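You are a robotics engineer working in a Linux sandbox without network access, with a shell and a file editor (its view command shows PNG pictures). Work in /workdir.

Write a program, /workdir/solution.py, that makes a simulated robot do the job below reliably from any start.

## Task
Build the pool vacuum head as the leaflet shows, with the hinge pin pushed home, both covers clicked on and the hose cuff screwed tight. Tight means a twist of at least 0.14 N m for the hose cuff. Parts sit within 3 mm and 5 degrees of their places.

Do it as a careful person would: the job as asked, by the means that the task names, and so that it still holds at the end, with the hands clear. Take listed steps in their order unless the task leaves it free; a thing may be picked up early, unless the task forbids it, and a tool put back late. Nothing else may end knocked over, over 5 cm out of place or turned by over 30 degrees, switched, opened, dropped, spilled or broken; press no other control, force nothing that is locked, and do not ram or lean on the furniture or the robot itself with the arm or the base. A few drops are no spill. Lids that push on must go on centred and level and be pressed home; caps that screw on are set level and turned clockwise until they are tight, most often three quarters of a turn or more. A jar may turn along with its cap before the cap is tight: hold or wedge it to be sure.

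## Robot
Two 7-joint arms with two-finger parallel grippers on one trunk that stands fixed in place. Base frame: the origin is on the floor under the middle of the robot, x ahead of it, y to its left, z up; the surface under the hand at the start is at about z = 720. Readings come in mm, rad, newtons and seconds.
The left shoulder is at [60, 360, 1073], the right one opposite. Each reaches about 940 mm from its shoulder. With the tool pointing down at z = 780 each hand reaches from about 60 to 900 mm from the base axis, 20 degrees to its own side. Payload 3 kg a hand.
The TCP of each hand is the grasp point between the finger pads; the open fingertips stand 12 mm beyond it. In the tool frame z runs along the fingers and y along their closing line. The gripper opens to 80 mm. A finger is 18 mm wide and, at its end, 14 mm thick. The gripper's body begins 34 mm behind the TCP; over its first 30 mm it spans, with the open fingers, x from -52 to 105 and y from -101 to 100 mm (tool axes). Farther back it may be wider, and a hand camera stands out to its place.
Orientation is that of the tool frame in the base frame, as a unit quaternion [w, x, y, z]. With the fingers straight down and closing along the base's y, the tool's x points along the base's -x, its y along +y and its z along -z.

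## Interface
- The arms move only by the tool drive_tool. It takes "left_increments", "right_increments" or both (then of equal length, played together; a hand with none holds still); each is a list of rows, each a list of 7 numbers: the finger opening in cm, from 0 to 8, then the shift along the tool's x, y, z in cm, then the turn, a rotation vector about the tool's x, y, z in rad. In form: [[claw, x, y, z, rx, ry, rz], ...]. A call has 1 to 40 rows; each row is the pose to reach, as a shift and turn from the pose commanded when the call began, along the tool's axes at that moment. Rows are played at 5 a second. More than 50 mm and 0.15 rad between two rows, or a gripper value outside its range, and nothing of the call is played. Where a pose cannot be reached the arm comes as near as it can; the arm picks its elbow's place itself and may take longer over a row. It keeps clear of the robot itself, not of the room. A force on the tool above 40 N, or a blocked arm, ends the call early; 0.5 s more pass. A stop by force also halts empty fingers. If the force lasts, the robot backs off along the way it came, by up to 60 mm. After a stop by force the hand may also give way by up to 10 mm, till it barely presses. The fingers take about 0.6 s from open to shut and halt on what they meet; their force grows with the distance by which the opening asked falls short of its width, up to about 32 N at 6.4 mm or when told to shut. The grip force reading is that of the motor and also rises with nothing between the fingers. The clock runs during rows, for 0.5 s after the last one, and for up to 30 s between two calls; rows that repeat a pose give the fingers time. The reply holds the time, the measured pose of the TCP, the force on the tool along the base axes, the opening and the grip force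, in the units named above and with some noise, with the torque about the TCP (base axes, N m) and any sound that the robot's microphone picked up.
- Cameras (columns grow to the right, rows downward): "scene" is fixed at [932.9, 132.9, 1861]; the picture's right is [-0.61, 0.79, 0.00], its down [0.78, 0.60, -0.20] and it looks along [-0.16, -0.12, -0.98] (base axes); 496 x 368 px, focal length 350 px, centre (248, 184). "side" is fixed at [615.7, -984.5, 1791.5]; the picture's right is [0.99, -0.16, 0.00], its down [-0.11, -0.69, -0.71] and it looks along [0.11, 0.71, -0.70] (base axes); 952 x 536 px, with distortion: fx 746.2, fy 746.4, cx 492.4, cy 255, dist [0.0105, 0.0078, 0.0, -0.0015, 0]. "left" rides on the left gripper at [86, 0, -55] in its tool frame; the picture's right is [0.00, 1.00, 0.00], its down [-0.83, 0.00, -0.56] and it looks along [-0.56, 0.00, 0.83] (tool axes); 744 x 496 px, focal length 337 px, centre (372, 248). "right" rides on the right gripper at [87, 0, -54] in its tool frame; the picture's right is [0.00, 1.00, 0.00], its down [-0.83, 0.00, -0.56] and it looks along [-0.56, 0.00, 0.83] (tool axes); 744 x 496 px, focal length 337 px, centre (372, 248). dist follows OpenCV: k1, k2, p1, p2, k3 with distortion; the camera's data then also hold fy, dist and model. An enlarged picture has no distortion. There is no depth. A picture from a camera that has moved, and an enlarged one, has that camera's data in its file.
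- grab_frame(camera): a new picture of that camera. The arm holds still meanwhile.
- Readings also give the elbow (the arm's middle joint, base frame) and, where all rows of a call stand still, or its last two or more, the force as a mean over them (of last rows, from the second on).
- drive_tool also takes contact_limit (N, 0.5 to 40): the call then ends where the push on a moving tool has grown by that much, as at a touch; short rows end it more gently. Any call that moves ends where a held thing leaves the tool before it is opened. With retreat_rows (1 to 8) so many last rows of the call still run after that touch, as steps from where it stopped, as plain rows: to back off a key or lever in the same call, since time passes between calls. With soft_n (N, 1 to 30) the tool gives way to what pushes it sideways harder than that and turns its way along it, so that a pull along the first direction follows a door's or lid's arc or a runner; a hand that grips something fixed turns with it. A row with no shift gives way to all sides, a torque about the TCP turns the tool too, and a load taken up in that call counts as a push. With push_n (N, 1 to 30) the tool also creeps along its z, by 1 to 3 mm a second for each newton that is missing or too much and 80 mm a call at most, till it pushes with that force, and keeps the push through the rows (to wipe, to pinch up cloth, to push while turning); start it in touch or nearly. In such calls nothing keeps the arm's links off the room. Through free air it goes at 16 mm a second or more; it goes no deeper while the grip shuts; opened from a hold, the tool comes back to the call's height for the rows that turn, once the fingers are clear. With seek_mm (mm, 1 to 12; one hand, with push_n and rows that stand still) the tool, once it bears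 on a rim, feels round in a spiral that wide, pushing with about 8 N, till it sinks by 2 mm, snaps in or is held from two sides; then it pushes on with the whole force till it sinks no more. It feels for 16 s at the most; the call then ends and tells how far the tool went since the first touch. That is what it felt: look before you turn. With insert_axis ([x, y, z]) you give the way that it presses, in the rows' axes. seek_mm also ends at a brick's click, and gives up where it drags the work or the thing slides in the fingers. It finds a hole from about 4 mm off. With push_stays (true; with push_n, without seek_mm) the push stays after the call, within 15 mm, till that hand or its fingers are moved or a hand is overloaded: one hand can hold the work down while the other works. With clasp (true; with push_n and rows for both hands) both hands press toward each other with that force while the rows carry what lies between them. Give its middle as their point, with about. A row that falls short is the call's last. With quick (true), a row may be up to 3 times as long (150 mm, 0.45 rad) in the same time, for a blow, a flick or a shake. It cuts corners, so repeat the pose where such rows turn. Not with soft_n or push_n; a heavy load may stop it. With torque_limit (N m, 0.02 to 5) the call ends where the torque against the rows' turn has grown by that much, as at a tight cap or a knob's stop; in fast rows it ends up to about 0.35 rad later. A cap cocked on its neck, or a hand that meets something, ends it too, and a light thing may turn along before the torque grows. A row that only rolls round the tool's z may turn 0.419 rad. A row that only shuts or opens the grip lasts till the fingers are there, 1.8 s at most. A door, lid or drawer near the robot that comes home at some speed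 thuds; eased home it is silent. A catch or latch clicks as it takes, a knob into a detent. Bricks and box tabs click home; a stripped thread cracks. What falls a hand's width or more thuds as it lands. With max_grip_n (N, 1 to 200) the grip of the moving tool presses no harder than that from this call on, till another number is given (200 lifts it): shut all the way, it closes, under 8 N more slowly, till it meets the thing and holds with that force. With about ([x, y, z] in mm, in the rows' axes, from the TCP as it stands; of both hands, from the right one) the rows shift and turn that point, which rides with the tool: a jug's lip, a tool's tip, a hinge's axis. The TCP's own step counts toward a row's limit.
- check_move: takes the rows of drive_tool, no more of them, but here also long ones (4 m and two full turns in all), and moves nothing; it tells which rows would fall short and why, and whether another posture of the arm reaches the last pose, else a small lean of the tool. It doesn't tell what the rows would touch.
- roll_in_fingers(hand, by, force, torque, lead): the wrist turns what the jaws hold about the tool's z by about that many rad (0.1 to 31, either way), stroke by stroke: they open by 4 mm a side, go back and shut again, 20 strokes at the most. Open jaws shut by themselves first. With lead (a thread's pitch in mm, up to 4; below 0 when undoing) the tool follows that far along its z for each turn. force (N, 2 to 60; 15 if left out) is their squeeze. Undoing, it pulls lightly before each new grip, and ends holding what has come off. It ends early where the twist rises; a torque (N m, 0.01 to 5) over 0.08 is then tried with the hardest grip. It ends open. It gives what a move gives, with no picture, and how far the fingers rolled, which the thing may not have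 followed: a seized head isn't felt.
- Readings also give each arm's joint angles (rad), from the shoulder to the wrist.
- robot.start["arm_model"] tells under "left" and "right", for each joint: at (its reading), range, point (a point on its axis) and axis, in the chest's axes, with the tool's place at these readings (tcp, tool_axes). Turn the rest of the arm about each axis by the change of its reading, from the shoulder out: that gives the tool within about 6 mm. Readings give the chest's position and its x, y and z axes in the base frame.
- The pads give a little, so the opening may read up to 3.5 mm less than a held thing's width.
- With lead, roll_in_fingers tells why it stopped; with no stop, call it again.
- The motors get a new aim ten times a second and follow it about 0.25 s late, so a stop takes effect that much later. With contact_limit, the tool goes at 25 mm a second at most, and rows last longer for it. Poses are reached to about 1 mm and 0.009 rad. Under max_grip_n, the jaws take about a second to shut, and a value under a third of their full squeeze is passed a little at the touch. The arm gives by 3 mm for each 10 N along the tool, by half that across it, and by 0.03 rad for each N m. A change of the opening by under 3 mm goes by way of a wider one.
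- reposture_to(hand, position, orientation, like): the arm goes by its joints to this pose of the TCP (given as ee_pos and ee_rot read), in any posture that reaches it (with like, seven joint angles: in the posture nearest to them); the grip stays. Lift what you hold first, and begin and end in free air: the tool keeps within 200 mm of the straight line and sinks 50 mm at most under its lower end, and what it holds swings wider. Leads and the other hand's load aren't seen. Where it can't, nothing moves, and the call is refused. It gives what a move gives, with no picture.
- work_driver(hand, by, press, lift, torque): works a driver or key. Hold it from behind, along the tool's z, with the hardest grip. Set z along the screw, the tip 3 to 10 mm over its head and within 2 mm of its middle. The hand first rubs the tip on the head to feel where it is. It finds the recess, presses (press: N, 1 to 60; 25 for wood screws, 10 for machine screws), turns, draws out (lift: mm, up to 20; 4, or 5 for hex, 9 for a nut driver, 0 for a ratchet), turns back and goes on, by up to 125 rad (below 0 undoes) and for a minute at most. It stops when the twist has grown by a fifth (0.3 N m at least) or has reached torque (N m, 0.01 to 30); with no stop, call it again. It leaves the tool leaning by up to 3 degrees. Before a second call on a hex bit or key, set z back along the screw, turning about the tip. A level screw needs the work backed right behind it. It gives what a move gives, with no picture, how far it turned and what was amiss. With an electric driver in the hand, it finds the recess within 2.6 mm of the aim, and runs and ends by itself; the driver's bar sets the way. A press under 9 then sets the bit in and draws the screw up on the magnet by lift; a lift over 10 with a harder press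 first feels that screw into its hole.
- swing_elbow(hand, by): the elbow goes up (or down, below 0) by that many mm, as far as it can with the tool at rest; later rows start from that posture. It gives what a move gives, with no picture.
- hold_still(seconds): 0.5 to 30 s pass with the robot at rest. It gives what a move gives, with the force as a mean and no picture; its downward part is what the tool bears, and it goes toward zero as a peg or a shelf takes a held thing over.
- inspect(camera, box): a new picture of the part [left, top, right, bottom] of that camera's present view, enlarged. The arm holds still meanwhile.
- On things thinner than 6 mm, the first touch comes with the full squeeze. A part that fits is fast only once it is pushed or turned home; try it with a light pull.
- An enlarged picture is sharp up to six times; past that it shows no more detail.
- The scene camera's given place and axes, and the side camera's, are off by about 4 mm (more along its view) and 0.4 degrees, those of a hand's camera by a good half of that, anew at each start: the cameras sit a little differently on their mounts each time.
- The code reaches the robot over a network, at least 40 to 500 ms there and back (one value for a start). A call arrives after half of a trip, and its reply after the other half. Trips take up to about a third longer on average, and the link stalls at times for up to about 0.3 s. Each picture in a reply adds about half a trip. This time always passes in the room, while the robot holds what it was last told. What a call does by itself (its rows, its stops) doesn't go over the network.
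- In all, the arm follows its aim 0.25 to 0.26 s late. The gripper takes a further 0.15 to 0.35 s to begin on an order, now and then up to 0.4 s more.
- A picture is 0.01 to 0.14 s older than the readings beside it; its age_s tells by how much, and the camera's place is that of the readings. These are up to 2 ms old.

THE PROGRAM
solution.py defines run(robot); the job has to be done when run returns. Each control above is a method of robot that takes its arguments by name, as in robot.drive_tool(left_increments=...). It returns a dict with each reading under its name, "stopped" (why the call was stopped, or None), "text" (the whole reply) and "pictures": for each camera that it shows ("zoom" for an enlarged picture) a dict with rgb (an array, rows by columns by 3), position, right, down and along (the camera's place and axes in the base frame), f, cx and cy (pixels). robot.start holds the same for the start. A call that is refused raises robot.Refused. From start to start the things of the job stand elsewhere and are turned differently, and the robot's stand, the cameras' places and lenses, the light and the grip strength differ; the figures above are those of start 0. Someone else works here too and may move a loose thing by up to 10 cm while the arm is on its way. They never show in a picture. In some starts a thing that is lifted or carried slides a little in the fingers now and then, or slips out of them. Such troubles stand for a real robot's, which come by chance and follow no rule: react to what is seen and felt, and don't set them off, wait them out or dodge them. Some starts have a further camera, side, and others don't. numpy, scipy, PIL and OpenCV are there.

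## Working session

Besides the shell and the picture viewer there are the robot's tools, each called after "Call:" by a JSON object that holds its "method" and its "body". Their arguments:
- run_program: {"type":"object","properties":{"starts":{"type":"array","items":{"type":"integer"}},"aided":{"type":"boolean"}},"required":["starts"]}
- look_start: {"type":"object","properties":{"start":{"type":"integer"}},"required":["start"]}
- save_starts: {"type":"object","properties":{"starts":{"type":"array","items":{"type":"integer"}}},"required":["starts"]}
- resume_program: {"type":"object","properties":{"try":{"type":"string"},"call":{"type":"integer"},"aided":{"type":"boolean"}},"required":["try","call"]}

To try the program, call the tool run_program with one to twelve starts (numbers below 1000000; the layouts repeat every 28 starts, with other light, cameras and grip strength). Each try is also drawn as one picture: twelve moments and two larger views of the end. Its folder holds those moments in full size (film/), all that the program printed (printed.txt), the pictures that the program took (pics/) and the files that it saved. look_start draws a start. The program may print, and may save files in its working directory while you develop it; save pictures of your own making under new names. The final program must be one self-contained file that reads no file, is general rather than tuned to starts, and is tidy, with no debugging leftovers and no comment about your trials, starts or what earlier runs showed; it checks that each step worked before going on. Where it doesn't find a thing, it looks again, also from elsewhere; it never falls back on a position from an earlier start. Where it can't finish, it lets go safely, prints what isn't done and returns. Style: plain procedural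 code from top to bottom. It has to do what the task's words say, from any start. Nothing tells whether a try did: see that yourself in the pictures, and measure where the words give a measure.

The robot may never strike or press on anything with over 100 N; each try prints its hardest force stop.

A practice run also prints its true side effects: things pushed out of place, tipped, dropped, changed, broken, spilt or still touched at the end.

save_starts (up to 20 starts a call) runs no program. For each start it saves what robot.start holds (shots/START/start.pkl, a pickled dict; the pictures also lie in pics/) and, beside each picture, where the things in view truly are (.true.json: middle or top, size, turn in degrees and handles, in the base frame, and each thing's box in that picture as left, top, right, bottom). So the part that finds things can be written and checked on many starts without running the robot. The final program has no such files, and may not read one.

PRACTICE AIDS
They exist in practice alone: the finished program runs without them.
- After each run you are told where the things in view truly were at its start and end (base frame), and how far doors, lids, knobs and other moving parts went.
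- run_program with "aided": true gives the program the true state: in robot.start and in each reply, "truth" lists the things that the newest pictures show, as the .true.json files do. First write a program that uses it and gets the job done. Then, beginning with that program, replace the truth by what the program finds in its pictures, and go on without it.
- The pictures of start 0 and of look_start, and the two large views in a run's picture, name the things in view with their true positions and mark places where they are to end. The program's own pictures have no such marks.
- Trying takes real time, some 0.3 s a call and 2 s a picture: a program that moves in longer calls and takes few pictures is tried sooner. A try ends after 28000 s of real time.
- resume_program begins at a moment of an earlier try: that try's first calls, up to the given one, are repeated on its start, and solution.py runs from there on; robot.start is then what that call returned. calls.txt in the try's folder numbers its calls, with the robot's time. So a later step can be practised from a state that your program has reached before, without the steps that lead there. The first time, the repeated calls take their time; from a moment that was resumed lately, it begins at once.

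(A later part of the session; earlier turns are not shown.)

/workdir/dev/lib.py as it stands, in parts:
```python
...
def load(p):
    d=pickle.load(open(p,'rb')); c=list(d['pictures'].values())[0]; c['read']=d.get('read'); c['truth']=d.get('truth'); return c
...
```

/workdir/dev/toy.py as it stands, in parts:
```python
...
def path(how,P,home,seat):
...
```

Call:
{"method": "run_program", "body": {"starts": [2051,2052,2053,2054,2055,2056,2057,2058,2059,2060,2061,2062]}}

```text
start 2051: the program ran to its end; ended at 810 s after 394 calls; force stops 0; side effects: none; picture: runs/039_start2051/film.png
truly, at the start (base frame, mm): vacuum head plate middle [789.0, 45.0, 749.0], turned -102.0 degrees; pole handle middle [671.0, -185.0, 733.0], turned -83.0 degrees; hinge pin middle [669.0, -314.0, 730.0], turned -82.0 degrees; vacuum head wheel middle [821.0, -225.0, 748.0], turned -87.0 degrees; ballast weight middle [616.0, 428.0, 728.0], turned -102.0 degrees; vacuum head wheel middle [824.0, -285.0, 748.0], turned -87.0 degrees; ballast weight middle [650.0, 383.0, 728.0], turned -80.0 degrees; vacuum head wheel middle [825.0, -345.0, 748.0], turned -87.0 degrees; ballast weight middle [613.0, 311.0, 728.0], turned -88.0 degrees; vacuum head wheel middle [830.0, -405.0, 748.0], turned -87.0 degrees; ballast weight middle [608.0, 219.0, 728.0], turned -92.0 degrees; wheel cover middle [802.0, 460.0, 730.0], turned -105.0 degrees; wheel cover middle [803.0, 305.0, 730.0], turned -108.0 degrees; hose cuff middle [746.0, -320.0, 748.0], turned -125.0 degrees; wheel rest middle [824.0, -315.0, 725.0], turned -87.0 degrees; slotted lateral middle [761.0, -552.0, 734.0], turned -87.0 degrees
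truly, at the end (base frame, mm): vacuum head plate middle [661.0, -9.0, 749.0], turned -92.0 degrees; pole handle middle [719.0, -13.0, 766.0], turned -93.0 degrees; hinge pin middle [660.0, -25.0, 766.0], turned -92.0 degrees; vacuum head wheel middle [601.0, -107.0, 743.0], turned -92.0 degrees; ballast weight middle [654.0, -140.0, 742.0], turned -92.0 degrees; vacuum head wheel middle [609.0, 93.0, 743.0], turned -93.0 degrees; ballast weight middle [666.0, 122.0, 742.0], turned -93.0 degrees; vacuum head wheel middle [711.0, -112.0, 743.0], turned -92.0 degrees; ballast weight middle [663.0, 60.0, 742.0], turned -92.0 degrees; vacuum head wheel middle [720.0, 88.0, 743.0], turned -93.0 degrees; ballast weight middle [658.0, -78.0, 742.0], turned -92.0 degrees; wheel cover middle [656.0, -109.0, 763.0], turned -92.0 degrees; wheel cover middle [665.0, 91.0, 763.0], turned -93.0 degrees; hose cuff middle [609.0, -7.0, 778.0], turned 83.0 degrees; slotted lateral middle [761.0, -552.0, 734.0], turned -87.0 degrees; slotted lateral middle [751.0, -618.0, 734.0], turned -92.0 degrees

start 2052: the program ran to its end; ended at 739 s after 387 calls; force stops 0; side effects: none; picture: runs/039_start2052/film.png
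truly, at the start (base frame, mm): vacuum head plate middle [768.0, 62.0, 749.0], turned -97.0 degrees; pole handle middle [668.0, -167.0, 733.0], turned -108.0 degrees; hinge pin middle [613.0, -274.0, 730.0], turned -69.0 degrees; vacuum head wheel middle [835.0, -205.0, 748.0], turned -92.0 degrees; ballast weight middle [663.0, 480.0, 728.0], turned -119.0 degrees; vacuum head wheel middle [833.0, -265.0, 748.0], turned -92.0 degrees; ballast weight middle [621.0, 414.0, 728.0], turned -113.0 degrees; vacuum head wheel middle [828.0, -324.0, 748.0], turned -92.0 degrees; ballast weight middle [624.0, 339.0, 728.0], turned -91.0 degrees; vacuum head wheel middle [828.0, -385.0, 748.0], turned -92.0 degrees; ballast weight middle [603.0, 199.0, 728.0], turned -100.0 degrees; wheel cover middle [838.0, 461.0, 730.0], turned -98.0 degrees; wheel cover middle [785.0, 309.0, 730.0], turned -102.0 degrees; hose cuff middle [719.0, -256.0, 748.0], turned -111.0 degrees; wheel rest middle [831.0, -295.0, 725.0], turned -92.0 degrees
truly, at the end (base frame, mm): vacuum head plate middle [658.0, -20.0, 749.0], turned -91.0 degrees; pole handle middle [717.0, -21.0, 766.0], turned -91.0 degrees; hinge pin middle [658.0, -35.0, 765.0], turned -91.0 degrees; vacuum head wheel middle [602.0, -120.0, 743.0], turned -91.0 degrees; ballast weight middle [656.0, -150.0, 742.0], turned -91.0 degrees; vacuum head wheel middle [605.0, 81.0, 743.0], turned -91.0 degrees; ballast weight middle [659.0, 49.0, 742.0], turned -91.0 degrees; vacuum head wheel middle [712.0, -121.0, 743.0], turned -91.0 degrees; ballast weight middle [661.0, 111.0, 742.0], turned -91.0 degrees; vacuum head wheel middle [715.0, 80.0, 743.0], turned -91.0 degrees; ballast weight middle [657.0, -89.0, 742.0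], turned -91.0 degrees; wheel cover middle [660.0, 80.0, 763.0], turned -91.0 degrees; wheel cover middle [657.0, -120.0, 763.0], turned -91.0 degrees; hose cuff middle [606.0, -19.0, 778.0], turned 83.0 degrees; slotted lateral middle [761.0, -552.0, 734.0], turned -87.0 degrees; slotted lateral middle [751.0, -618.0, 734.0], turned -92.0 degrees

start 2053: the program ran to its end; ended at 895 s after 471 calls; force stops 0; side effects: none; picture: runs/039_start2053/film.png
truly, at the start (base frame, mm): vacuum head plate middle [748.0, 43.0, 749.0], turned -82.0 degrees; pole handle middle [691.0, -192.0, 733.0], turned -95.0 degrees; hinge pin middle [609.0, -297.0, 730.0], turned -67.0 degrees; vacuum head wheel middle [814.0, -224.0, 748.0], turned -69.0 degrees; ballast weight middle [667.0, 434.0, 728.0], turned -79.0 degrees; vacuum head wheel middle [835.0, -281.0, 748.0], turned -69.0 degrees; ballast weight middle [672.0, 359.0, 728.0], turned -88.0 degrees; vacuum head wheel middle [854.0, -337.0, 748.0], turned -69.0 degrees; ballast weight middle [608.0, 301.0, 728.0], turned -83.0 degrees; vacuum head wheel middle [878.0, -393.0, 748.0], turned -69.0 degrees; ballast weight middle [621.0, 233.0, 728.0], turned -95.0 degrees; wheel cover middle [860.0, 428.0, 730.0], turned -93.0 degrees; wheel cover middle [842.0, 296.0, 730.0], turned -91.0 degrees; hose cuff middle [699.0, -287.0, 748.0], turned -57.0 degrees; slotted lateral middle [766.0, -691.0, 734.0], turned -89.0 degrees; slotted lateral middle [751.0, -618.0, 734.0], turned -92.0 degrees
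truly, at the end (base frame, mm): vacuum head plate middle [655.0, -8.0, 749.0], turned -93.0 degrees; pole handle middle [713.0, -11.0, 766.0], turned -93.0 degrees; hinge pin middle [654.0, -22.0, 765.0], turned -93.0 degrees; vacuum head wheel middle [715.0, 88.0, 743.0], turned -93.0 degrees; ballast weight middle [658.0, 61.0, 742.0], turned -93.0 degrees; vacuum head wheel middle [705.0, -110.0, 743.0], turned -93.0 degrees; ballast weight middle [648.0, -139.0, 742.0], turned -93.0 degrees; vacuum head wheel middle [605.0, 95.0, 743.0], turned -93.0 degrees; ballast weight middle [651.0, -77.0, 742.0], turned -93.0 degrees; vacuum head wheel middle [595.0, -105.0, 743.0], turned -93.0 degrees; ballast weight middle [661.0, 124.0, 742.0], turned -93.0 degrees; wheel cover middle [660.0, 92.0, 763.0], turned -93.0 degrees; wheel cover middle [649.0, -107.0, 763.0], turned -93.0 degrees; hose cuff middle [603.0, -5.0, 778.0], turned 145.0 degrees; slotted lateral middle [761.0, -552.0, 734.0], turned -87.0 degrees; slotted lateral middle [751.0, -618.0, 734.0], turned -92.0 degrees

start 2054: the program ran to its end; ended at 1292 s after 565 calls; force stops 0; side effects: none; picture: runs/039_start2054/film.png
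truly, at the start (base frame, mm): vacuum head plate middle [792.0, 67.0, 749.0], turned -82.0 degrees; pole handle middle [687.0, -140.0, 733.0], turned -91.0 degrees; hinge pin middle [701.0, -324.0, 730.0], turned -93.0 degrees; vacuum head wheel middle [813.0, -193.0, 748.0], turned -74.0 degrees; ballast weight middle [649.0, 441.0, 728.0], turned -91.0 degrees; vacuum head wheel middle [829.0, -251.0, 748.0], turned -74.0 degrees; ballast weight middle [626.0, 378.0, 728.0], turned -73.0 degrees; vacuum head wheel middle [843.0, -309.0, 748.0], turned -74.0 degrees; ballast weight middle [613.0, 206.0, 728.0], turned -78.0 degrees; vacuum head wheel middle [862.0, -366.0, 748.0], turned -74.0 degrees; ballast weight middle [626.0, 271.0, 728.0], turned -120.0 degrees; wheel cover middle [815.0, 456.0, 730.0], turned -106.0 degrees; wheel cover middle [804.0, 309.0, 730.0], turned -97.0 degrees; hose cuff middle [667.0, -195.0, 748.0], turned -88.0 degrees; wheel rest middle [836.0, -280.0, 725.0], turned -74.0 degrees
truly, at the end (base frame, mm): vacuum head plate middle [652.0, -11.0, 749.0], turned -93.0 degrees; pole handle middle [711.0, -14.0, 766.0], turned -94.0 degrees; hinge pin middle [652.0, -24.0, 766.0], turned -93.0 degrees; vacuum head wheel middle [603.0, 91.0, 743.0], turned -92.0 degrees; ballast weight middle [660.0, 119.0, 742.0], turned -93.0 degrees; vacuum head wheel middle [703.0, -115.0, 743.0], turned -93.0 degrees; ballast weight middle [650.0, -80.0, 742.0], turned -93.0 degrees; vacuum head wheel middle [712.0, 86.0, 743.0], turned -93.0 degrees; ballast weight middle [646.0, -142.0, 742.0], turned -93.0 degrees; vacuum head wheel middle [592.0, -108.0, 743.0], turned -93.0 degrees; ballast weight middle [656.0, 57.0, 742.0],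 turned -93.0 degrees; wheel cover middle [647.0, -110.0, 763.0], turned -93.0 degrees; wheel cover middle [658.0, 89.0, 763.0], turned -93.0 degrees; hose cuff middle [601.0, -8.0, 778.0], turned 113.0 degrees; slotted lateral middle [761.0, -552.0, 734.0], turned -87.0 degrees; slotted lateral middle [751.0, -618.0, 734.0], turned -92.0 degrees

start 2055: the program ran to its end; ended at 848 s after 402 calls; force stops 0; side effects: none; picture: runs/039_start2055/film.png
truly, at the start (base frame, mm): vacuum head plate middle [772.0, 46.0, 749.0], turned -85.0 degrees; pole handle middle [651.0, -157.0, 733.0], turned -98.0 degrees; hinge pin middle [599.0, -253.0, 730.0], turned -86.0 degrees; vacuum head wheel middle [873.0, -199.0, 748.0], turned -97.0 degrees; ballast weight middle [653.0, 471.0, 728.0], turned -59.0 degrees; vacuum head wheel middle [866.0, -259.0, 748.0], turned -97.0 degrees; ballast weight middle [631.0, 360.0, 728.0], turned -80.0 degrees; vacuum head wheel middle [856.0, -318.0, 748.0], turned -97.0 degrees; ballast weight middle [604.0, 312.0, 728.0], turned -77.0 degrees; vacuum head wheel middle [851.0, -378.0, 748.0], turned -97.0 degrees; ballast weight middle [683.0, 280.0, 728.0], turned -132.0 degrees; wheel cover middle [810.0, 436.0, 730.0], turned -82.0 degrees; wheel cover middle [846.0, 302.0, 730.0], turned -80.0 degrees; hose cuff middle [694.0, -236.0, 748.0], turned -97.0 degrees
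truly, at the end (base frame, mm): vacuum head plate middle [668.0, -13.0, 749.0], turned -91.0 degrees; pole handle middle [726.0, -14.0, 766.0], turned -91.0 degrees; hinge pin middle [668.0, -29.0, 765.0], turned -90.0 degrees; vacuum head wheel middle [612.0, -114.0, 743.0], turned -90.0 degrees; ballast weight middle [670.0, 117.0, 742.0], turned -90.0 degrees; vacuum head wheel middle [614.0, 86.0, 743.0], turned -90.0 degrees; ballast weight middle [668.0, -83.0, 742.0], turned -90.0 degrees; vacuum head wheel middle [722.0, -114.0, 743.0], turned -91.0 degrees; ballast weight middle [669.0, 56.0, 742.0], turned -90.0 degrees; vacuum head wheel middle [723.0, 87.0, 743.0], turned -91.0 degrees; ballast weight middle [666.0, -145.0, 742.0], turned -91.0 degrees; wheel cover middle [667.0, -113.0, 763.0], turned -91.0 degrees; wheel cover middle [669.0, 87.0, 763.0], turned -90.0 degrees; hose cuff middle [616.0, -13.0, 778.0], turned 97.0 degrees; slotted lateral middle [761.0, -552.0, 734.0], turned -87.0 degrees; slotted lateral middle [751.0, -618.0, 734.0], turned -92.0 degrees

start 2056: the program ran to its end; ended at 872 s after 396 calls; force stops 0; side effects: none; picture: runs/039_start2056/film.png
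truly, at the start (base frame, mm): vacuum head plate middle [749.0, 60.0, 749.0], turned -88.0 degrees; pole handle middle [652.0, -154.0, 733.0], turned -88.0 degrees; hinge pin middle [658.0, -306.0, 730.0], turned -67.0 degrees; vacuum head wheel middle [841.0, -212.0, 748.0], turned -71.0 degrees; ballast weight middle [682.0, 470.0, 728.0], turned -92.0 degrees; vacuum head wheel middle [861.0, -268.0, 748.0], turned -71.0 degrees; ballast weight middle [647.0, 402.0, 728.0], turned -120.0 degrees; vacuum head wheel middle [879.0, -326.0, 748.0], turned -71.0 degrees; ballast weight middle [634.0, 312.0, 728.0], turned -81.0 degrees; vacuum head wheel middle [901.0, -381.0, 748.0], turned -71.0 degrees; ballast weight middle [643.0, 260.0, 728.0], turned -102.0 degrees; wheel cover middle [828.0, 450.0, 730.0], turned -96.0 degrees; wheel cover middle [846.0, 311.0, 730.0], turned -95.0 degrees; hose cuff middle [712.0, -214.0, 748.0], turned -74.0 degrees; wheel rest middle [870.0, -297.0, 725.0], turned -71.0 degrees; slotted lateral middle [761.0, -552.0, 734.0], turned -87.0 degrees
truly, at the end (base frame, mm): vacuum head plate middle [661.0, 6.0, 749.0], turned -91.0 degrees; pole handle middle [720.0, 6.0, 766.0], turned -90.0 degrees; hinge pin middle [661.0, -9.0, 766.0], turned -90.0 degrees; vacuum head wheel middle [608.0, 107.0, 743.0], turned -91.0 degrees; ballast weight middle [664.0, 137.0, 742.0], turned -92.0 degrees; vacuum head wheel middle [605.0, -93.0, 743.0], turned -91.0 degrees; ballast weight middle [660.0, -125.0, 742.0], turned -91.0 degrees; vacuum head wheel middle [718.0, 106.0, 743.0], turned -91.0 degrees; ballast weight middle [660.0, -63.0, 742.0], turned -91.0 degrees; vacuum head wheel middle [715.0, -95.0, 743.0], turned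 -91.0 degrees; ballast weight middle [663.0, 76.0, 742.0], turned -91.0 degrees; wheel cover middle [660.0, -94.0, 763.0], turned -91.0 degrees; wheel cover middle [663.0, 106.0, 763.0], turned -91.0 degrees; hose cuff middle [609.0, 7.0, 778.0], turned 120.0 degrees; slotted lateral middle [761.0, -552.0, 734.0], turned -87.0 degrees; slotted lateral middle [751.0, -618.0, 734.0], turned -92.0 degrees

start 2057: the program ran to its end; ended at 748 s after 361 calls; force stops 0; side effects: none; picture: runs/039_start2057/film.png
truly, at the start (base frame, mm): vacuum head plate middle [794.0, 43.0, 749.0], turned -77.0 degrees; pole handle middle [719.0, -212.0, 733.0], turned -90.0 degrees; hinge pin middle [614.0, -274.0, 730.0], turned -106.0 degrees; vacuum head wheel middle [908.0, -192.0, 748.0], turned -107.0 degrees; ballast weight middle [640.0, 477.0, 728.0], turned -93.0 degrees; vacuum head wheel middle [891.0, -249.0, 748.0], turned -107.0 degrees; ballast weight middle [659.0, 363.0, 728.0], turned -87.0 degrees; vacuum head wheel middle [871.0, -306.0, 748.0], turned -107.0 degrees; ballast weight middle [679.0, 301.0, 728.0], turned -86.0 degrees; vacuum head wheel middle [856.0, -364.0, 748.0], turned -107.0 degrees; ballast weight middle [619.0, 239.0, 728.0], turned -114.0 degrees; wheel cover middle [833.0, 442.0, 730.0], turned -104.0 degrees; wheel cover middle [845.0, 302.0, 730.0], turned -90.0 degrees; hose cuff middle [740.0, -316.0, 748.0], turned -91.0 degrees
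truly, at the end (base frame, mm): vacuum head plate middle [654.0, 3.0, 749.0], turned -92.0 degrees; pole handle middle [712.0, 1.0, 766.0], turned -92.0 degrees; hinge pin middle [654.0, -12.0, 765.0], turned -91.0 degrees; vacuum head wheel middle [596.0, -95.0, 743.0], turned -92.0 degrees; ballast weight middle [651.0, -128.0, 742.0], turned -91.0 degrees; vacuum head wheel middle [602.0, 104.0, 743.0], turned -92.0 degrees; ballast weight middle [658.0, 134.0, 742.0], turned -92.0 degrees; vacuum head wheel middle [706.0, -98.0, 743.0], turned -92.0 degrees; ballast weight middle [652.0, -66.0, 742.0], turned -91.0 degrees; vacuum head wheel middle [713.0, 102.0, 743.0], turned -92.0 degrees; ballast weight middle [656.0, 72.0, 742.0], turned -92.0 degrees; wheel cover middle [652.0, -97.0, 763.0], turned -91.0 degrees; wheel cover middle [657.0, 102.0, 763.0], turned -92.0 degrees; hose cuff middle [602.0, 4.0, 778.0], turned 118.0 degrees; slotted lateral middle [761.0, -552.0, 734.0], turned -87.0 degrees; slotted lateral middle [751.0, -618.0, 734.0], turned -92.0 degrees

start 2058: the program ran to its end; ended at 834 s after 368 calls; force stops 0; side effects: none; picture: runs/039_start2058/film.png
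truly, at the start (base frame, mm): vacuum head plate middle [801.0, 50.0, 749.0], turned -97.0 degrees; pole handle middle [692.0, -164.0, 733.0], turned -74.0 degrees; hinge pin middle [586.0, -208.0, 730.0], turned -92.0 degrees; vacuum head wheel middle [815.0, -195.0, 748.0], turned -65.0 degrees; ballast weight middle [652.0, 472.0, 728.0], turned -97.0 degrees; vacuum head wheel middle [841.0, -249.0, 748.0], turned -65.0 degrees; ballast weight middle [684.0, 379.0, 728.0], turned -83.0 degrees; vacuum head wheel middle [864.0, -304.0, 748.0], turned -65.0 degrees; ballast weight middle [622.0, 208.0, 728.0], turned -104.0 degrees; vacuum head wheel middle [892.0, -357.0, 748.0], turned -65.0 degrees; ballast weight middle [644.0, 314.0, 728.0], turned -92.0 degrees; wheel cover middle [827.0, 445.0, 730.0], turned -80.0 degrees; wheel cover middle [856.0, 308.0, 730.0], turned -92.0 degrees; hose cuff middle [709.0, -254.0, 748.0], turned -74.0 degrees; wheel rest middle [853.0, -277.0, 725.0], turned -65.0 degrees; slotted lateral middle [761.0, -552.0, 734.0], turned -87.0 degrees
truly, at the end (base frame, mm): vacuum head plate middle [658.0, -10.0, 749.0], turned -94.0 degrees; pole handle middle [716.0, -15.0, 766.0], turned -94.0 degrees; hinge pin middle [656.0, -24.0, 766.0], turned -95.0 degrees; vacuum head wheel middle [706.0, -113.0, 743.0], turned -94.0 degrees; ballast weight middle [648.0, -141.0, 742.0], turned -94.0 degrees; vacuum head wheel middle [720.0, 86.0, 743.0], turned -94.0 degrees; ballast weight middle [652.0, -78.0, 742.0], turned -94.0 degrees; vacuum head wheel middle [610.0, 94.0, 743.0], turned -95.0 degrees; ballast weight middle [667.0, 121.0, 742.0], turned -94.0 degrees; vacuum head wheel middle [595.0, -106.0, 743.0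], turned -94.0 degrees; ballast weight middle [663.0, 58.0, 742.0], turned -94.0 degrees; wheel cover middle [650.0, -110.0, 763.0], turned -94.0 degrees; wheel cover middle [665.0, 90.0, 763.0], turned -94.0 degrees; hose cuff middle [606.0, -6.0, 778.0], turned 117.0 degrees; slotted lateral middle [761.0, -552.0, 734.0], turned -87.0 degrees; slotted lateral middle [751.0, -618.0, 734.0], turned -92.0 degrees

start 2059: the program ran to its end; ended at 797 s after 369 calls; force stops 0; side effects: none; picture: runs/039_start2059/film.png
truly, at the start (base frame, mm): vacuum head plate middle [737.0, 30.0, 749.0], turned -92.0 degrees; pole handle middle [711.0, -186.0, 733.0], turned -112.0 degrees; hinge pin middle [617.0, -287.0, 730.0], turned -69.0 degrees; vacuum head wheel middle [855.0, -185.0, 748.0], turned -89.0 degrees; ballast weight middle [661.0, 447.0, 728.0], turned -82.0 degrees; vacuum head wheel middle [856.0, -245.0, 748.0], turned -89.0 degrees; ballast weight middle [675.0, 359.0, 728.0], turned -88.0 degrees; vacuum head wheel middle [855.0, -305.0, 748.0], turned -89.0 degrees; ballast weight middle [637.0, 306.0, 728.0], turned -89.0 degrees; vacuum head wheel middle [859.0, -365.0, 748.0], turned -89.0 degrees; ballast weight middle [663.0, 261.0, 728.0], turned -73.0 degrees; wheel cover middle [812.0, 418.0, 730.0], turned -97.0 degrees; wheel cover middle [823.0, 255.0, 730.0], turned -93.0 degrees; hose cuff middle [696.0, -324.0, 748.0], turned -74.0 degrees
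truly, at the end (base frame, mm): vacuum head plate middle [658.0, -3.0, 749.0], turned -92.0 degrees; pole handle middle [717.0, -5.0, 766.0], turned -92.0 degrees; hinge pin middle [658.0, -18.0, 766.0], turned -93.0 degrees; vacuum head wheel middle [599.0, -101.0, 743.0], turned -92.0 degrees; ballast weight middle [653.0, -134.0, 742.0], turned -92.0 degrees; vacuum head wheel middle [606.0, 100.0, 743.0], turned -92.0 degrees; ballast weight middle [660.0, 67.0, 742.0], turned -92.0 degrees; vacuum head wheel middle [710.0, -104.0, 743.0], turned -91.0 degrees; ballast weight middle [662.0, 129.0, 742.0], turned -92.0 degrees; vacuum head wheel middle [716.0, 96.0, 743.0], turned -92.0 degrees; ballast weight middle [656.0, -72.0, 742.0], turned -92.0 degrees; wheel cover middle [655.0, -103.0, 763.0], turned -92.0 degrees; wheel cover middle [661.0, 97.0, 763.0], turned -92.0 degrees; hose cuff middle [606.0, -1.0, 778.0], turned 134.0 degrees; slotted lateral middle [761.0, -552.0, 734.0], turned -87.0 degrees; slotted lateral middle [751.0, -618.0, 734.0], turned -92.0 degrees

start 2060: the program ran to its end; ended at 854 s after 448 calls; force stops 0; side effects: none; picture: runs/039_start2060/film.png
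truly, at the start (base frame, mm): vacuum head plate middle [756.0, 45.0, 749.0], turned -103.0 degrees; pole handle middle [689.0, -181.0, 733.0], turned -80.0 degrees; hinge pin middle [620.0, -282.0, 730.0], turned -99.0 degrees; vacuum head wheel middle [930.0, -188.0, 748.0], turned -115.0 degrees; ballast weight middle [669.0, 487.0, 728.0], turned -121.0 degrees; vacuum head wheel middle [904.0, -243.0, 748.0], turned -115.0 degrees; ballast weight middle [646.0, 373.0, 728.0], turned -124.0 degrees; vacuum head wheel middle [877.0, -296.0, 748.0], turned -115.0 degrees; ballast weight middle [621.0, 305.0, 728.0], turned -83.0 degrees; vacuum head wheel middle [853.0, -351.0, 748.0], turned -115.0 degrees; ballast weight middle [681.0, 259.0, 728.0], turned -105.0 degrees; wheel cover middle [835.0, 452.0, 730.0], turned -83.0 degrees; wheel cover middle [828.0, 298.0, 730.0], turned -82.0 degrees; hose cuff middle [765.0, -286.0, 748.0], turned -97.0 degrees
truly, at the end (base frame, mm): vacuum head plate middle [669.0, -9.0, 749.0], turned -90.0 degrees; pole handle middle [727.0, -9.0, 766.0], turned -91.0 degrees; hinge pin middle [669.0, -23.0, 766.0], turned -89.0 degrees; vacuum head wheel middle [614.0, -108.0, 743.0], turned 90.0 degrees; ballast weight middle [669.0, -140.0, 742.0], turned -90.0 degrees; vacuum head wheel middle [614.0, 92.0, 743.0], turned -90.0 degrees; ballast weight middle [669.0, 60.0, 742.0], turned -90.0 degrees; vacuum head wheel middle [724.0, -108.0, 743.0], turned 90.0 degrees; ballast weight middle [670.0, -77.0, 742.0], turned -90.0 degrees; vacuum head wheel middle [725.0, 91.0, 743.0], turned -90.0 degrees; ballast weight middle [670.0, 122.0, 742.0], turned -90.0 degrees; wheel cover middle [669.0, 91.0, 763.0],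 turned -90.0 degrees; wheel cover middle [669.0, -109.0, 763.0], turned -90.0 degrees; hose cuff middle [617.0, -8.0, 778.0], turned 113.0 degrees; slotted lateral middle [761.0, -552.0, 734.0], turned -87.0 degrees; slotted lateral middle [751.0, -618.0, 734.0], turned -92.0 degrees

start 2061: the program ran to its end; ended at 738 s after 369 calls; force stops 0; side effects: none; picture: runs/039_start2061/film.png
truly, at the start (base frame, mm): vacuum head plate middle [804.0, 26.0, 749.0], turned -90.0 degrees; pole handle middle [641.0, -179.0, 733.0], turned -89.0 degrees; hinge pin middle [608.0, -315.0, 730.0], turned -71.0 degrees; vacuum head wheel middle [836.0, -202.0, 748.0], turned -99.0 degrees; ballast weight middle [674.0, 479.0, 728.0], turned -97.0 degrees; vacuum head wheel middle [826.0, -262.0, 748.0], turned -99.0 degrees; ballast weight middle [629.0, 418.0, 728.0], turned -112.0 degrees; vacuum head wheel middle [814.0, -320.0, 748.0], turned -99.0 degrees; ballast weight middle [682.0, 334.0, 728.0], turned -71.0 degrees; vacuum head wheel middle [806.0, -380.0, 748.0], turned -99.0 degrees; ballast weight middle [648.0, 257.0, 728.0], turned -66.0 degrees; wheel cover middle [849.0, 453.0, 730.0], turned -91.0 degrees; wheel cover middle [829.0, 334.0, 730.0], turned -87.0 degrees; hose cuff middle [715.0, -255.0, 748.0], turned -71.0 degrees; wheel rest middle [820.0, -291.0, 725.0], turned -99.0 degrees
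truly, at the end (base frame, mm): vacuum head plate middle [667.0, -11.0, 749.0], turned -94.0 degrees; pole handle middle [725.0, -15.0, 766.0], turned -93.0 degrees; hinge pin middle [666.0, -25.0, 766.0], turned -94.0 degrees; vacuum head wheel middle [606.0, -107.0, 743.0], turned -94.0 degrees; ballast weight middle [671.0, 58.0, 742.0], turned -94.0 degrees; vacuum head wheel middle [619.0, 92.0, 743.0], turned -94.0 degrees; ballast weight middle [658.0, -142.0, 742.0], turned -94.0 degrees; vacuum head wheel middle [715.0, -115.0, 743.0], turned -94.0 degrees; ballast weight middle [674.0, 120.0, 742.0], turned -94.0 degrees; vacuum head wheel middle [727.0, 85.0, 743.0], turned -94.0 degrees; ballast weight middle [663.0, -79.0, 742.0], turned -94.0 degrees; wheel cover middle [673.0, 89.0, 763.0], turned -94.0 degrees; wheel cover middle [660.0, -111.0, 763.0], turned -94.0 degrees; hose cuff middle [615.0, -7.0, 778.0], turned 121.0 degrees; slotted lateral middle [761.0, -552.0, 734.0], turned -87.0 degrees; slotted lateral middle [751.0, -618.0, 734.0], turned -92.0 degrees

start 2062: the program ran to its end; ended at 777 s after 405 calls; force stops 0; side effects: none; picture: runs/039_start2062/film.png
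truly, at the start (base frame, mm): vacuum head plate middle [760.0, 64.0, 749.0], turned -82.0 degrees; pole handle middle [652.0, -194.0, 733.0], turned -98.0 degrees; hinge pin middle [648.0, -308.0, 730.0], turned -77.0 degrees; vacuum head wheel middle [828.0, -145.0, 748.0], turned -84.0 degrees; ballast weight middle [627.0, 474.0, 728.0], turned -111.0 degrees; vacuum head wheel middle [834.0, -205.0, 748.0], turned -84.0 degrees; ballast weight middle [625.0, 418.0, 728.0], turned -80.0 degrees; vacuum head wheel middle [837.0, -265.0, 748.0], turned -84.0 degrees; ballast weight middle [625.0, 362.0, 728.0], turned -68.0 degrees; vacuum head wheel middle [846.0, -324.0, 748.0], turned -84.0 degrees; ballast weight middle [653.0, 289.0, 728.0], turned -102.0 degrees; wheel cover middle [862.0, 432.0, 730.0], turned -87.0 degrees; wheel cover middle [835.0, 298.0, 730.0], turned -83.0 degrees; hose cuff middle [727.0, -271.0, 748.0], turned -63.0 degrees; wheel rest middle [836.0, -235.0, 725.0], turned -84.0 degrees; slotted lateral middle [761.0, -552.0, 734.0], turned -87.0 degrees
truly, at the end (base frame, mm): vacuum head plate middle [664.0, -11.0, 749.0], turned -91.0 degrees; pole handle middle [724.0, -12.0, 766.0], turned -90.0 degrees; hinge pin middle [664.0, -27.0, 765.0], turned -93.0 degrees; vacuum head wheel middle [608.0, -112.0, 743.0], turned -91.0 degrees; ballast weight middle [663.0, -143.0, 742.0], turned -91.0 degrees; vacuum head wheel middle [610.0, 89.0, 743.0], turned -90.0 degrees; ballast weight middle [667.0, 119.0, 742.0], turned -91.0 degrees; vacuum head wheel middle [718.0, -112.0, 743.0], turned -91.0 degrees; ballast weight middle [664.0, -80.0, 742.0], turned -91.0 degrees; vacuum head wheel middle [721.0, 87.0, 743.0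], turned -91.0 degrees; ballast weight middle [665.0, 57.0, 742.0], turned -91.0 degrees; wheel cover middle [666.0, 89.0, 763.0], turned -91.0 degrees; wheel cover middle [662.0, -111.0, 763.0], turned -91.0 degrees; hose cuff middle [612.0, -11.0, 778.0], turned 131.0 degrees; slotted lateral middle [761.0, -552.0, 734.0], turned -87.0 degrees; slotted lateral middle [751.0, -618.0, 734.0], turned -92.0 degrees
```

```bash
cd /workdir; ls runs/039_start2054 | head -20; for s in $(seq 2051 2062); do echo "$s printed: $(cat runs/039_start$s/printed.txt | wc -c)"; done; head -c 1500 runs/039_start2054/calls.txt; cat dev/odd.sh; cat dev/wrap.py | head -70
```

```text
calls.txt
film
film.png
pics
printed.txt
solution.py
2051 printed: 0
2052 printed: 0
2053 printed: 0
2054 printed: 0
2055 printed: 0
2056 printed: 0
2057 printed: 0
2058 printed: 0
2059 printed: 0
2060 printed: 0
2061 printed: 0
2062 printed: 0
1 2.7 s drive_tool
2 4.9 s drive_tool
3 5.2 s grab_frame
4 8.2 s drive_tool
5 8.5 s grab_frame
6 38.9 s drive_tool
7 41.9 s drive_tool
8 42.2 s grab_frame
9 44.5 s drive_tool
10 44.8 s grab_frame
11 46.9 s drive_tool
12 49.4 s drive_tool
13 52.1 s drive_tool
14 61.8 s drive_tool
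15 63.8 s drive_tool
16 65.8 s drive_tool
17 66.1 s grab_frame
18 69.0 s drive_tool
19 69.3 s grab_frame
20 71.5 s drive_tool
21 71.8 s grab_frame
22 76.0 s drive_tool
23 76.3 s grab_frame
24 79.3 s drive_tool
25 79.6 s grab_frame
26 84.4 s drive_tool
27 84.7 s grab_frame
28 95.0 s drive_tool
29 99.2 s drive_tool
30 99.5 s grab_frame
31 101.7 s drive_tool
32 102.1 s grab_frame
33 106.3 s drive_tool
34 106.5 s grab_frame
35 108.4 s drive_tool
36 108.7 s grab_frame
37 114.0 s drive_tool
38 114.3 s grab_frame
39 138.4 s drive_tool
40 138.7 s grab_frame
41 140.6 s drive_tool
42 141.0 s grab_frame
43 142.9 s drive_tool
44 145.6 s drive_tool
45 147.8 s drive_tool
46 149.6 s drive_tool
47 152.0 s drive_tool
48 154.3 s drive_tool
49 156.3 s drive_tool
50 158.3 s drive_tool
51 162.5 s drive_tool
52 162.8 s grab_frame
53 166.4 s drive_tool
54 166.7 s grab_frame
55 170.3 s drive_tool
56 170.5 s grab_frame
57 183.1 s drive_tool
58 188.0 s drive_tool
59 188.3 s grab_frame
60 190.3 s drive_tool
61 190.6 s grab_frame
62 192.3 s drive_tool
63 194.7 s drive_tool
64 196.7 s drive_tool
65 198.4 s drive_tool
66 201.4 s drive_tool
67 201.7 s grab_frame
68 204.6 s drive_tool
69 204.9 s grab_frame
70 207.2 s drive_tool
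71 2# odd.sh RUN: the unusual lines of a log, briefly
grep -v "^ *c[0-9]* t.*[0-9]\] *\({[^}]*}\)* *$" /workdir/runs/$1/log.txt | grep "False\|FAIL\|left the tool\|> install\|> make_way\|> give_up\|find_tumbled\|out of reach" | grep -v "FAIL share 0.00\|> find_tumbled" | sed 's/^ *//; s/, .real [0-9]* s.)//; s/> install (/I /; s/ F \[.*STOP//; s/ moved.*//' | cut -c1-${2:-110} | awk '/^I /{if(p)n++; p=$0; next} {if(p)print p; p=""; print "   " $0}'


# ================================================================ development wrapper
import pickle as _pk, time as _time, traceback as _tb
np.set_printoptions(suppress=True, precision=1, linewidth=200)
_KIND = {'vacuum head plate':'plate','pole handle':'handle','hinge pin':'pin','vacuum head wheel':'wheel','ballast weight':'weight','wheel cover':'cover','hose cuff':'cuff'}
_S = {'n': 0, 'calls': 0, 'depth': 0, 'truth': None, 'log': open('log.txt', 'w'), 't0': _time.time()}
def _log(*a):
    print('  ' * _S['depth'] + ' '.join(str(x) for x in a), file=_S['log'], flush=True)
class _Robot:
    def __init__(s, r): s.r = r; s.start = r.start; s.Refused = r.Refused
    def __getattr__(s, name):
        def call(**kw):
            _S['calls'] += 1
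            rep = getattr(s.r, name)(**kw)
            if name == 'grab_frame':
                _S['shot'] = rep['pictures'][kw['camera']]; _S['truth'] = rep.get('truth'); _S['n'] += 1
            elif name == 'drive_tool':
                h = 'left' if 'left_increments' in kw else 'right'
                extra = [l for l in rep['text'].split('\n') if not l.startswith(('stopped', 'stops so', 'left_', 'right_', 'chest', 'time_s', 'right joints', 'left joints'))]
                _log('c%d t%.0f' % (_S['calls'], rep['time_s']), h[0], len(kw[h + '_increments']), rep[h + '_ee_pos'], 'gap', rep[h + '_finger_gap'], 'F', rep[h + '_force'], 'Tz', rep[h + '_wrist_torque'][2],
                     {k: v for k, v in kw.items() if 'incr' not in k} or '', 'STOP ' + rep['stopped'].split(':')[-1][:40] if rep['stopped'] else '', extra or '')
            else: _log('c%d' % _S['calls'], name, kw, rep['text'].replace('\n', ' | ')[:700])
            return rep
        return call
def _trace(name, show=lambda *a, **k: '', out=lambda r: r):
    f = globals()[name]
    def g(*a, **k):
        _log('>', name, show(*a, **k)); _S['depth'] += 1
        try: r = f(*a, **k)
        finally: _S['depth'] -= 1
        _log('<', name, out(r)); return r
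    globals()[name] = g
_tp = take_picture
def take_picture(job, hand):
    p = _tp(job, hand); p['n'] = _S['n']; p['truth'] = _S['truth']
    shot = {k: v for k, v in _S['shot'].items() if k != 'rgb'}
    cv2.imwrite('p%03d.png' % p['n'], _S['shot']['rgb'][..., ::-1])
    state = {k: v for k, v in job.items() if k not in ('robot', 'reading')}
    state['reading'] = {k: v for k, v in job['reading'].items() if k not in ('pictures', 'truth', 'arm_model')}
    _pk.dump({'hand': hand, 'shot': shot, 'job': state, 'truth': _S['truth'], 'call': _S['calls']}, open('p%03d.pkl' % p['n'], 'wb'))
    return p
_fe = fit_edges
_S['tries'] = []
def fit_edges(pictures, kind, pose, spread, others, *a, **k):
    r = _fe(pictures, kind, pose, spread, others, *a, **k); _S['fit'] = r; _S['tries'].append(r); _S['pics'] = pictures
    return r
def _truth_error(pic, kind, pose):
    if not pic.get('truth'): return ''
    c = SHAPES[kind]['middle'] if kind != 'plate' else np.array([0, 0, 29.])
    d = [carry(pose, c) - t['centre'] for t in pic['truth'] if _KIND.get(t['name']) == kind]
    return 'true_err %s' % min(d, key=np.linalg.norm) if d else 'no truth'
_me = measure
_fits = []
def measure(job, pictures, thing, spread, *a, **k):
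    before = pose_of(job, thing); others = others_than(job, thing); kind = thing['kind']; _S['tries'] = []
    ok = _me(job, pictures, thing, spread, *a, **k); pose = pose_of(job, thing) if ok else _S['fit'][0]
    col = max(colour_share(p, kind, pose, others) for p in pictures)
    _fits.append({'n': [p['n'] for p in pictures], 'kind': kind, 'before': before, 'pose': pose, 'spread': spread, 'others': others, 'args': a, 'on': thing['on'], 'ok': ok})
    _log('p%s' % [p['n'] for p in pictures], kind, thing['on'], 'OK' if ok else 'FAIL', 'share', '/'.join('%.2f%s' % (r[1], '*' * np.allclose(r[0], pose)) for r in _S['tries']), 'col %.2f' % col, 'moved', offset(before, pose),
         ('place %s' % offset(np.eye(4), thing['place'])[:3]) if thing['on'] == 'plate' else '', _truth_error(pictures[0], kind, pose))
    return ok
_ftu = fit_tumbled
def fit_tumbled(job, pictures, *a):
    r = _ftu(job, pictures, *a); _S['tumbles'].append(r); _S['tpics'] = pictures; return r
_ft = find_tumbled
def find_tumbled(job, kind, spot, guesses=()):
    n = len(job['things']); _S['tumbles'] = []; others = others_than(job, None); t0 = _time.time()
    _log('> find_tumbled', kind, spot); _S['depth'] += 1
    try: _ft(job, kind, spot, guesses)
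```

View /workdir/runs/039_start2054/film.png

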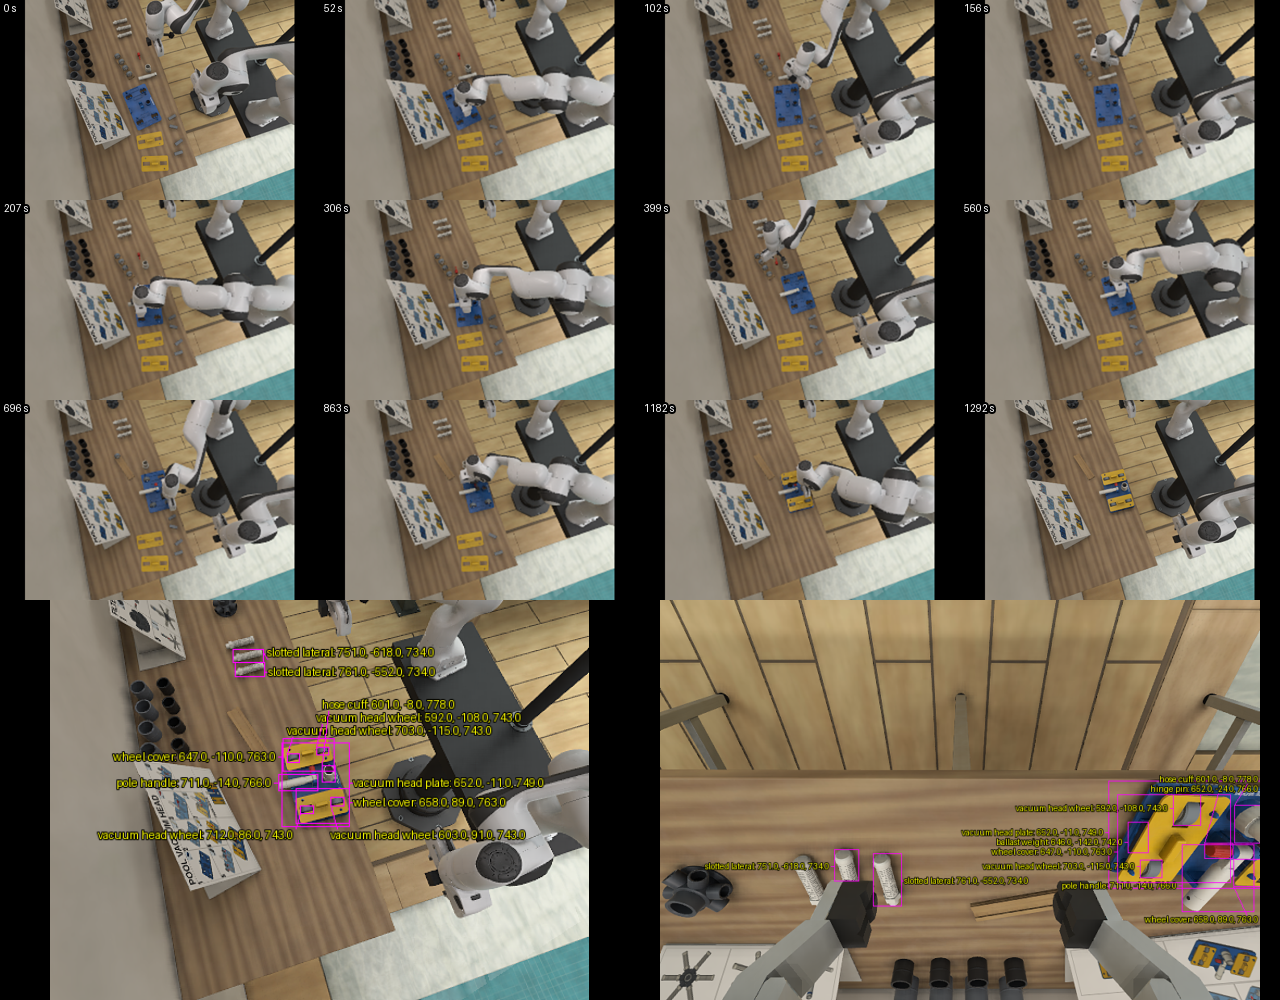

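```bash
cd /workdir && ls runs/039_start2054/pics | head -6; cat runs/039_start2054/pics/$(ls runs/039_start2054/pics | grep json | sed -n 6p); cat > dev/searches.py <<'E'
import sys,glob,json,os,numpy as np
for run in sorted(sum((glob.glob('/workdir/runs/%s_start*'%r) for r in sys.argv[1:]),[])):
    out=[]; n=0
    for f in sorted(glob.glob(run+'/pics/*.json')):
        if 'true' in f or f.endswith(('scene.json','side.json')): continue
        d=json.load(open(f)); p=np.array(d['position']); n+=1
        if abs(p[0]-554)<6 and abs(abs(p[1])-260)<6 and abs(p[2]-1065)<8 and p[1]>0: out.append(os.path.basename(f)[:3])
    print(os.path.basename(run),n,'pictures; surveys at',out)
E
python dev/searches.py 039
```

```text
000_left.json
000_left.png
000_right.json
000_right.png
000_scene.json
000_scene.png
{"position": [554.1, -260.3, 1064.8], "right": [0.0005, 1.0, 0.0001], "down": [0.8278, -0.0006, 0.5609], "along": [0.5609, -0.0002, -0.8278], "f": 336.9, "cx": 372.0, "cy": 248.0, "age_s": 0.044}039_start2051 123 pictures; surveys at ['002']
039_start2052 121 pictures; surveys at ['003']
039_start2053 153 pictures; surveys at ['002', '355', '434']
039_start2054 178 pictures; surveys at ['003', '112', '200', '346']
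039_start2055 124 pictures; surveys at ['003', '238']
039_start2056 127 pictures; surveys at ['002', '013', '266']
039_start2057 112 pictures; surveys at ['002']
039_start2058 111 pictures; surveys at ['002']
039_start2059 114 pictures; surveys at ['002']
039_start2060 140 pictures; surveys at ['003', '335']
039_start2061 114 pictures; surveys at ['003']
039_start2062 127 pictures; surveys at ['002', '013', '336']
```

```bash
cd /workdir && cat > dev/before.py <<'E'
import sys,glob,os,numpy as np,cv2
rows=[]
for arg in sys.argv[1:]:
    run,n=arg.split(':'); fs=sorted(f for f in glob.glob('/workdir/runs/%s/pics/*.png'%run) if f.endswith(('left.png','right.png')))
    k=next(i for i,f in enumerate(fs) if os.path.basename(f).startswith(n)); row=[]
    for f in fs[max(0,k-5):k]+fs[k:k+0]:
        im=cv2.resize(cv2.imread(f)[30:430,90:654],(282,200),interpolation=cv2.INTER_AREA); cv2.putText(im,run[-4:]+' '+os.path.basename(f)[:5],(2,12),0,.42,(0,255,255),1); row.append(im)
    rows.append(np.hstack(row))
cv2.imwrite('/workdir/m0.png',np.vstack(rows))
E
python dev/before.py 039_start2053:355 039_start2053:434 039_start2054:112 039_start2054:200 039_start2054:346; cp m0.png m1.png; python dev/before.py 039_start2055:238 039_start2056:266 039_start2060:335 039_start2062:336
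```

```text
(no output)
```

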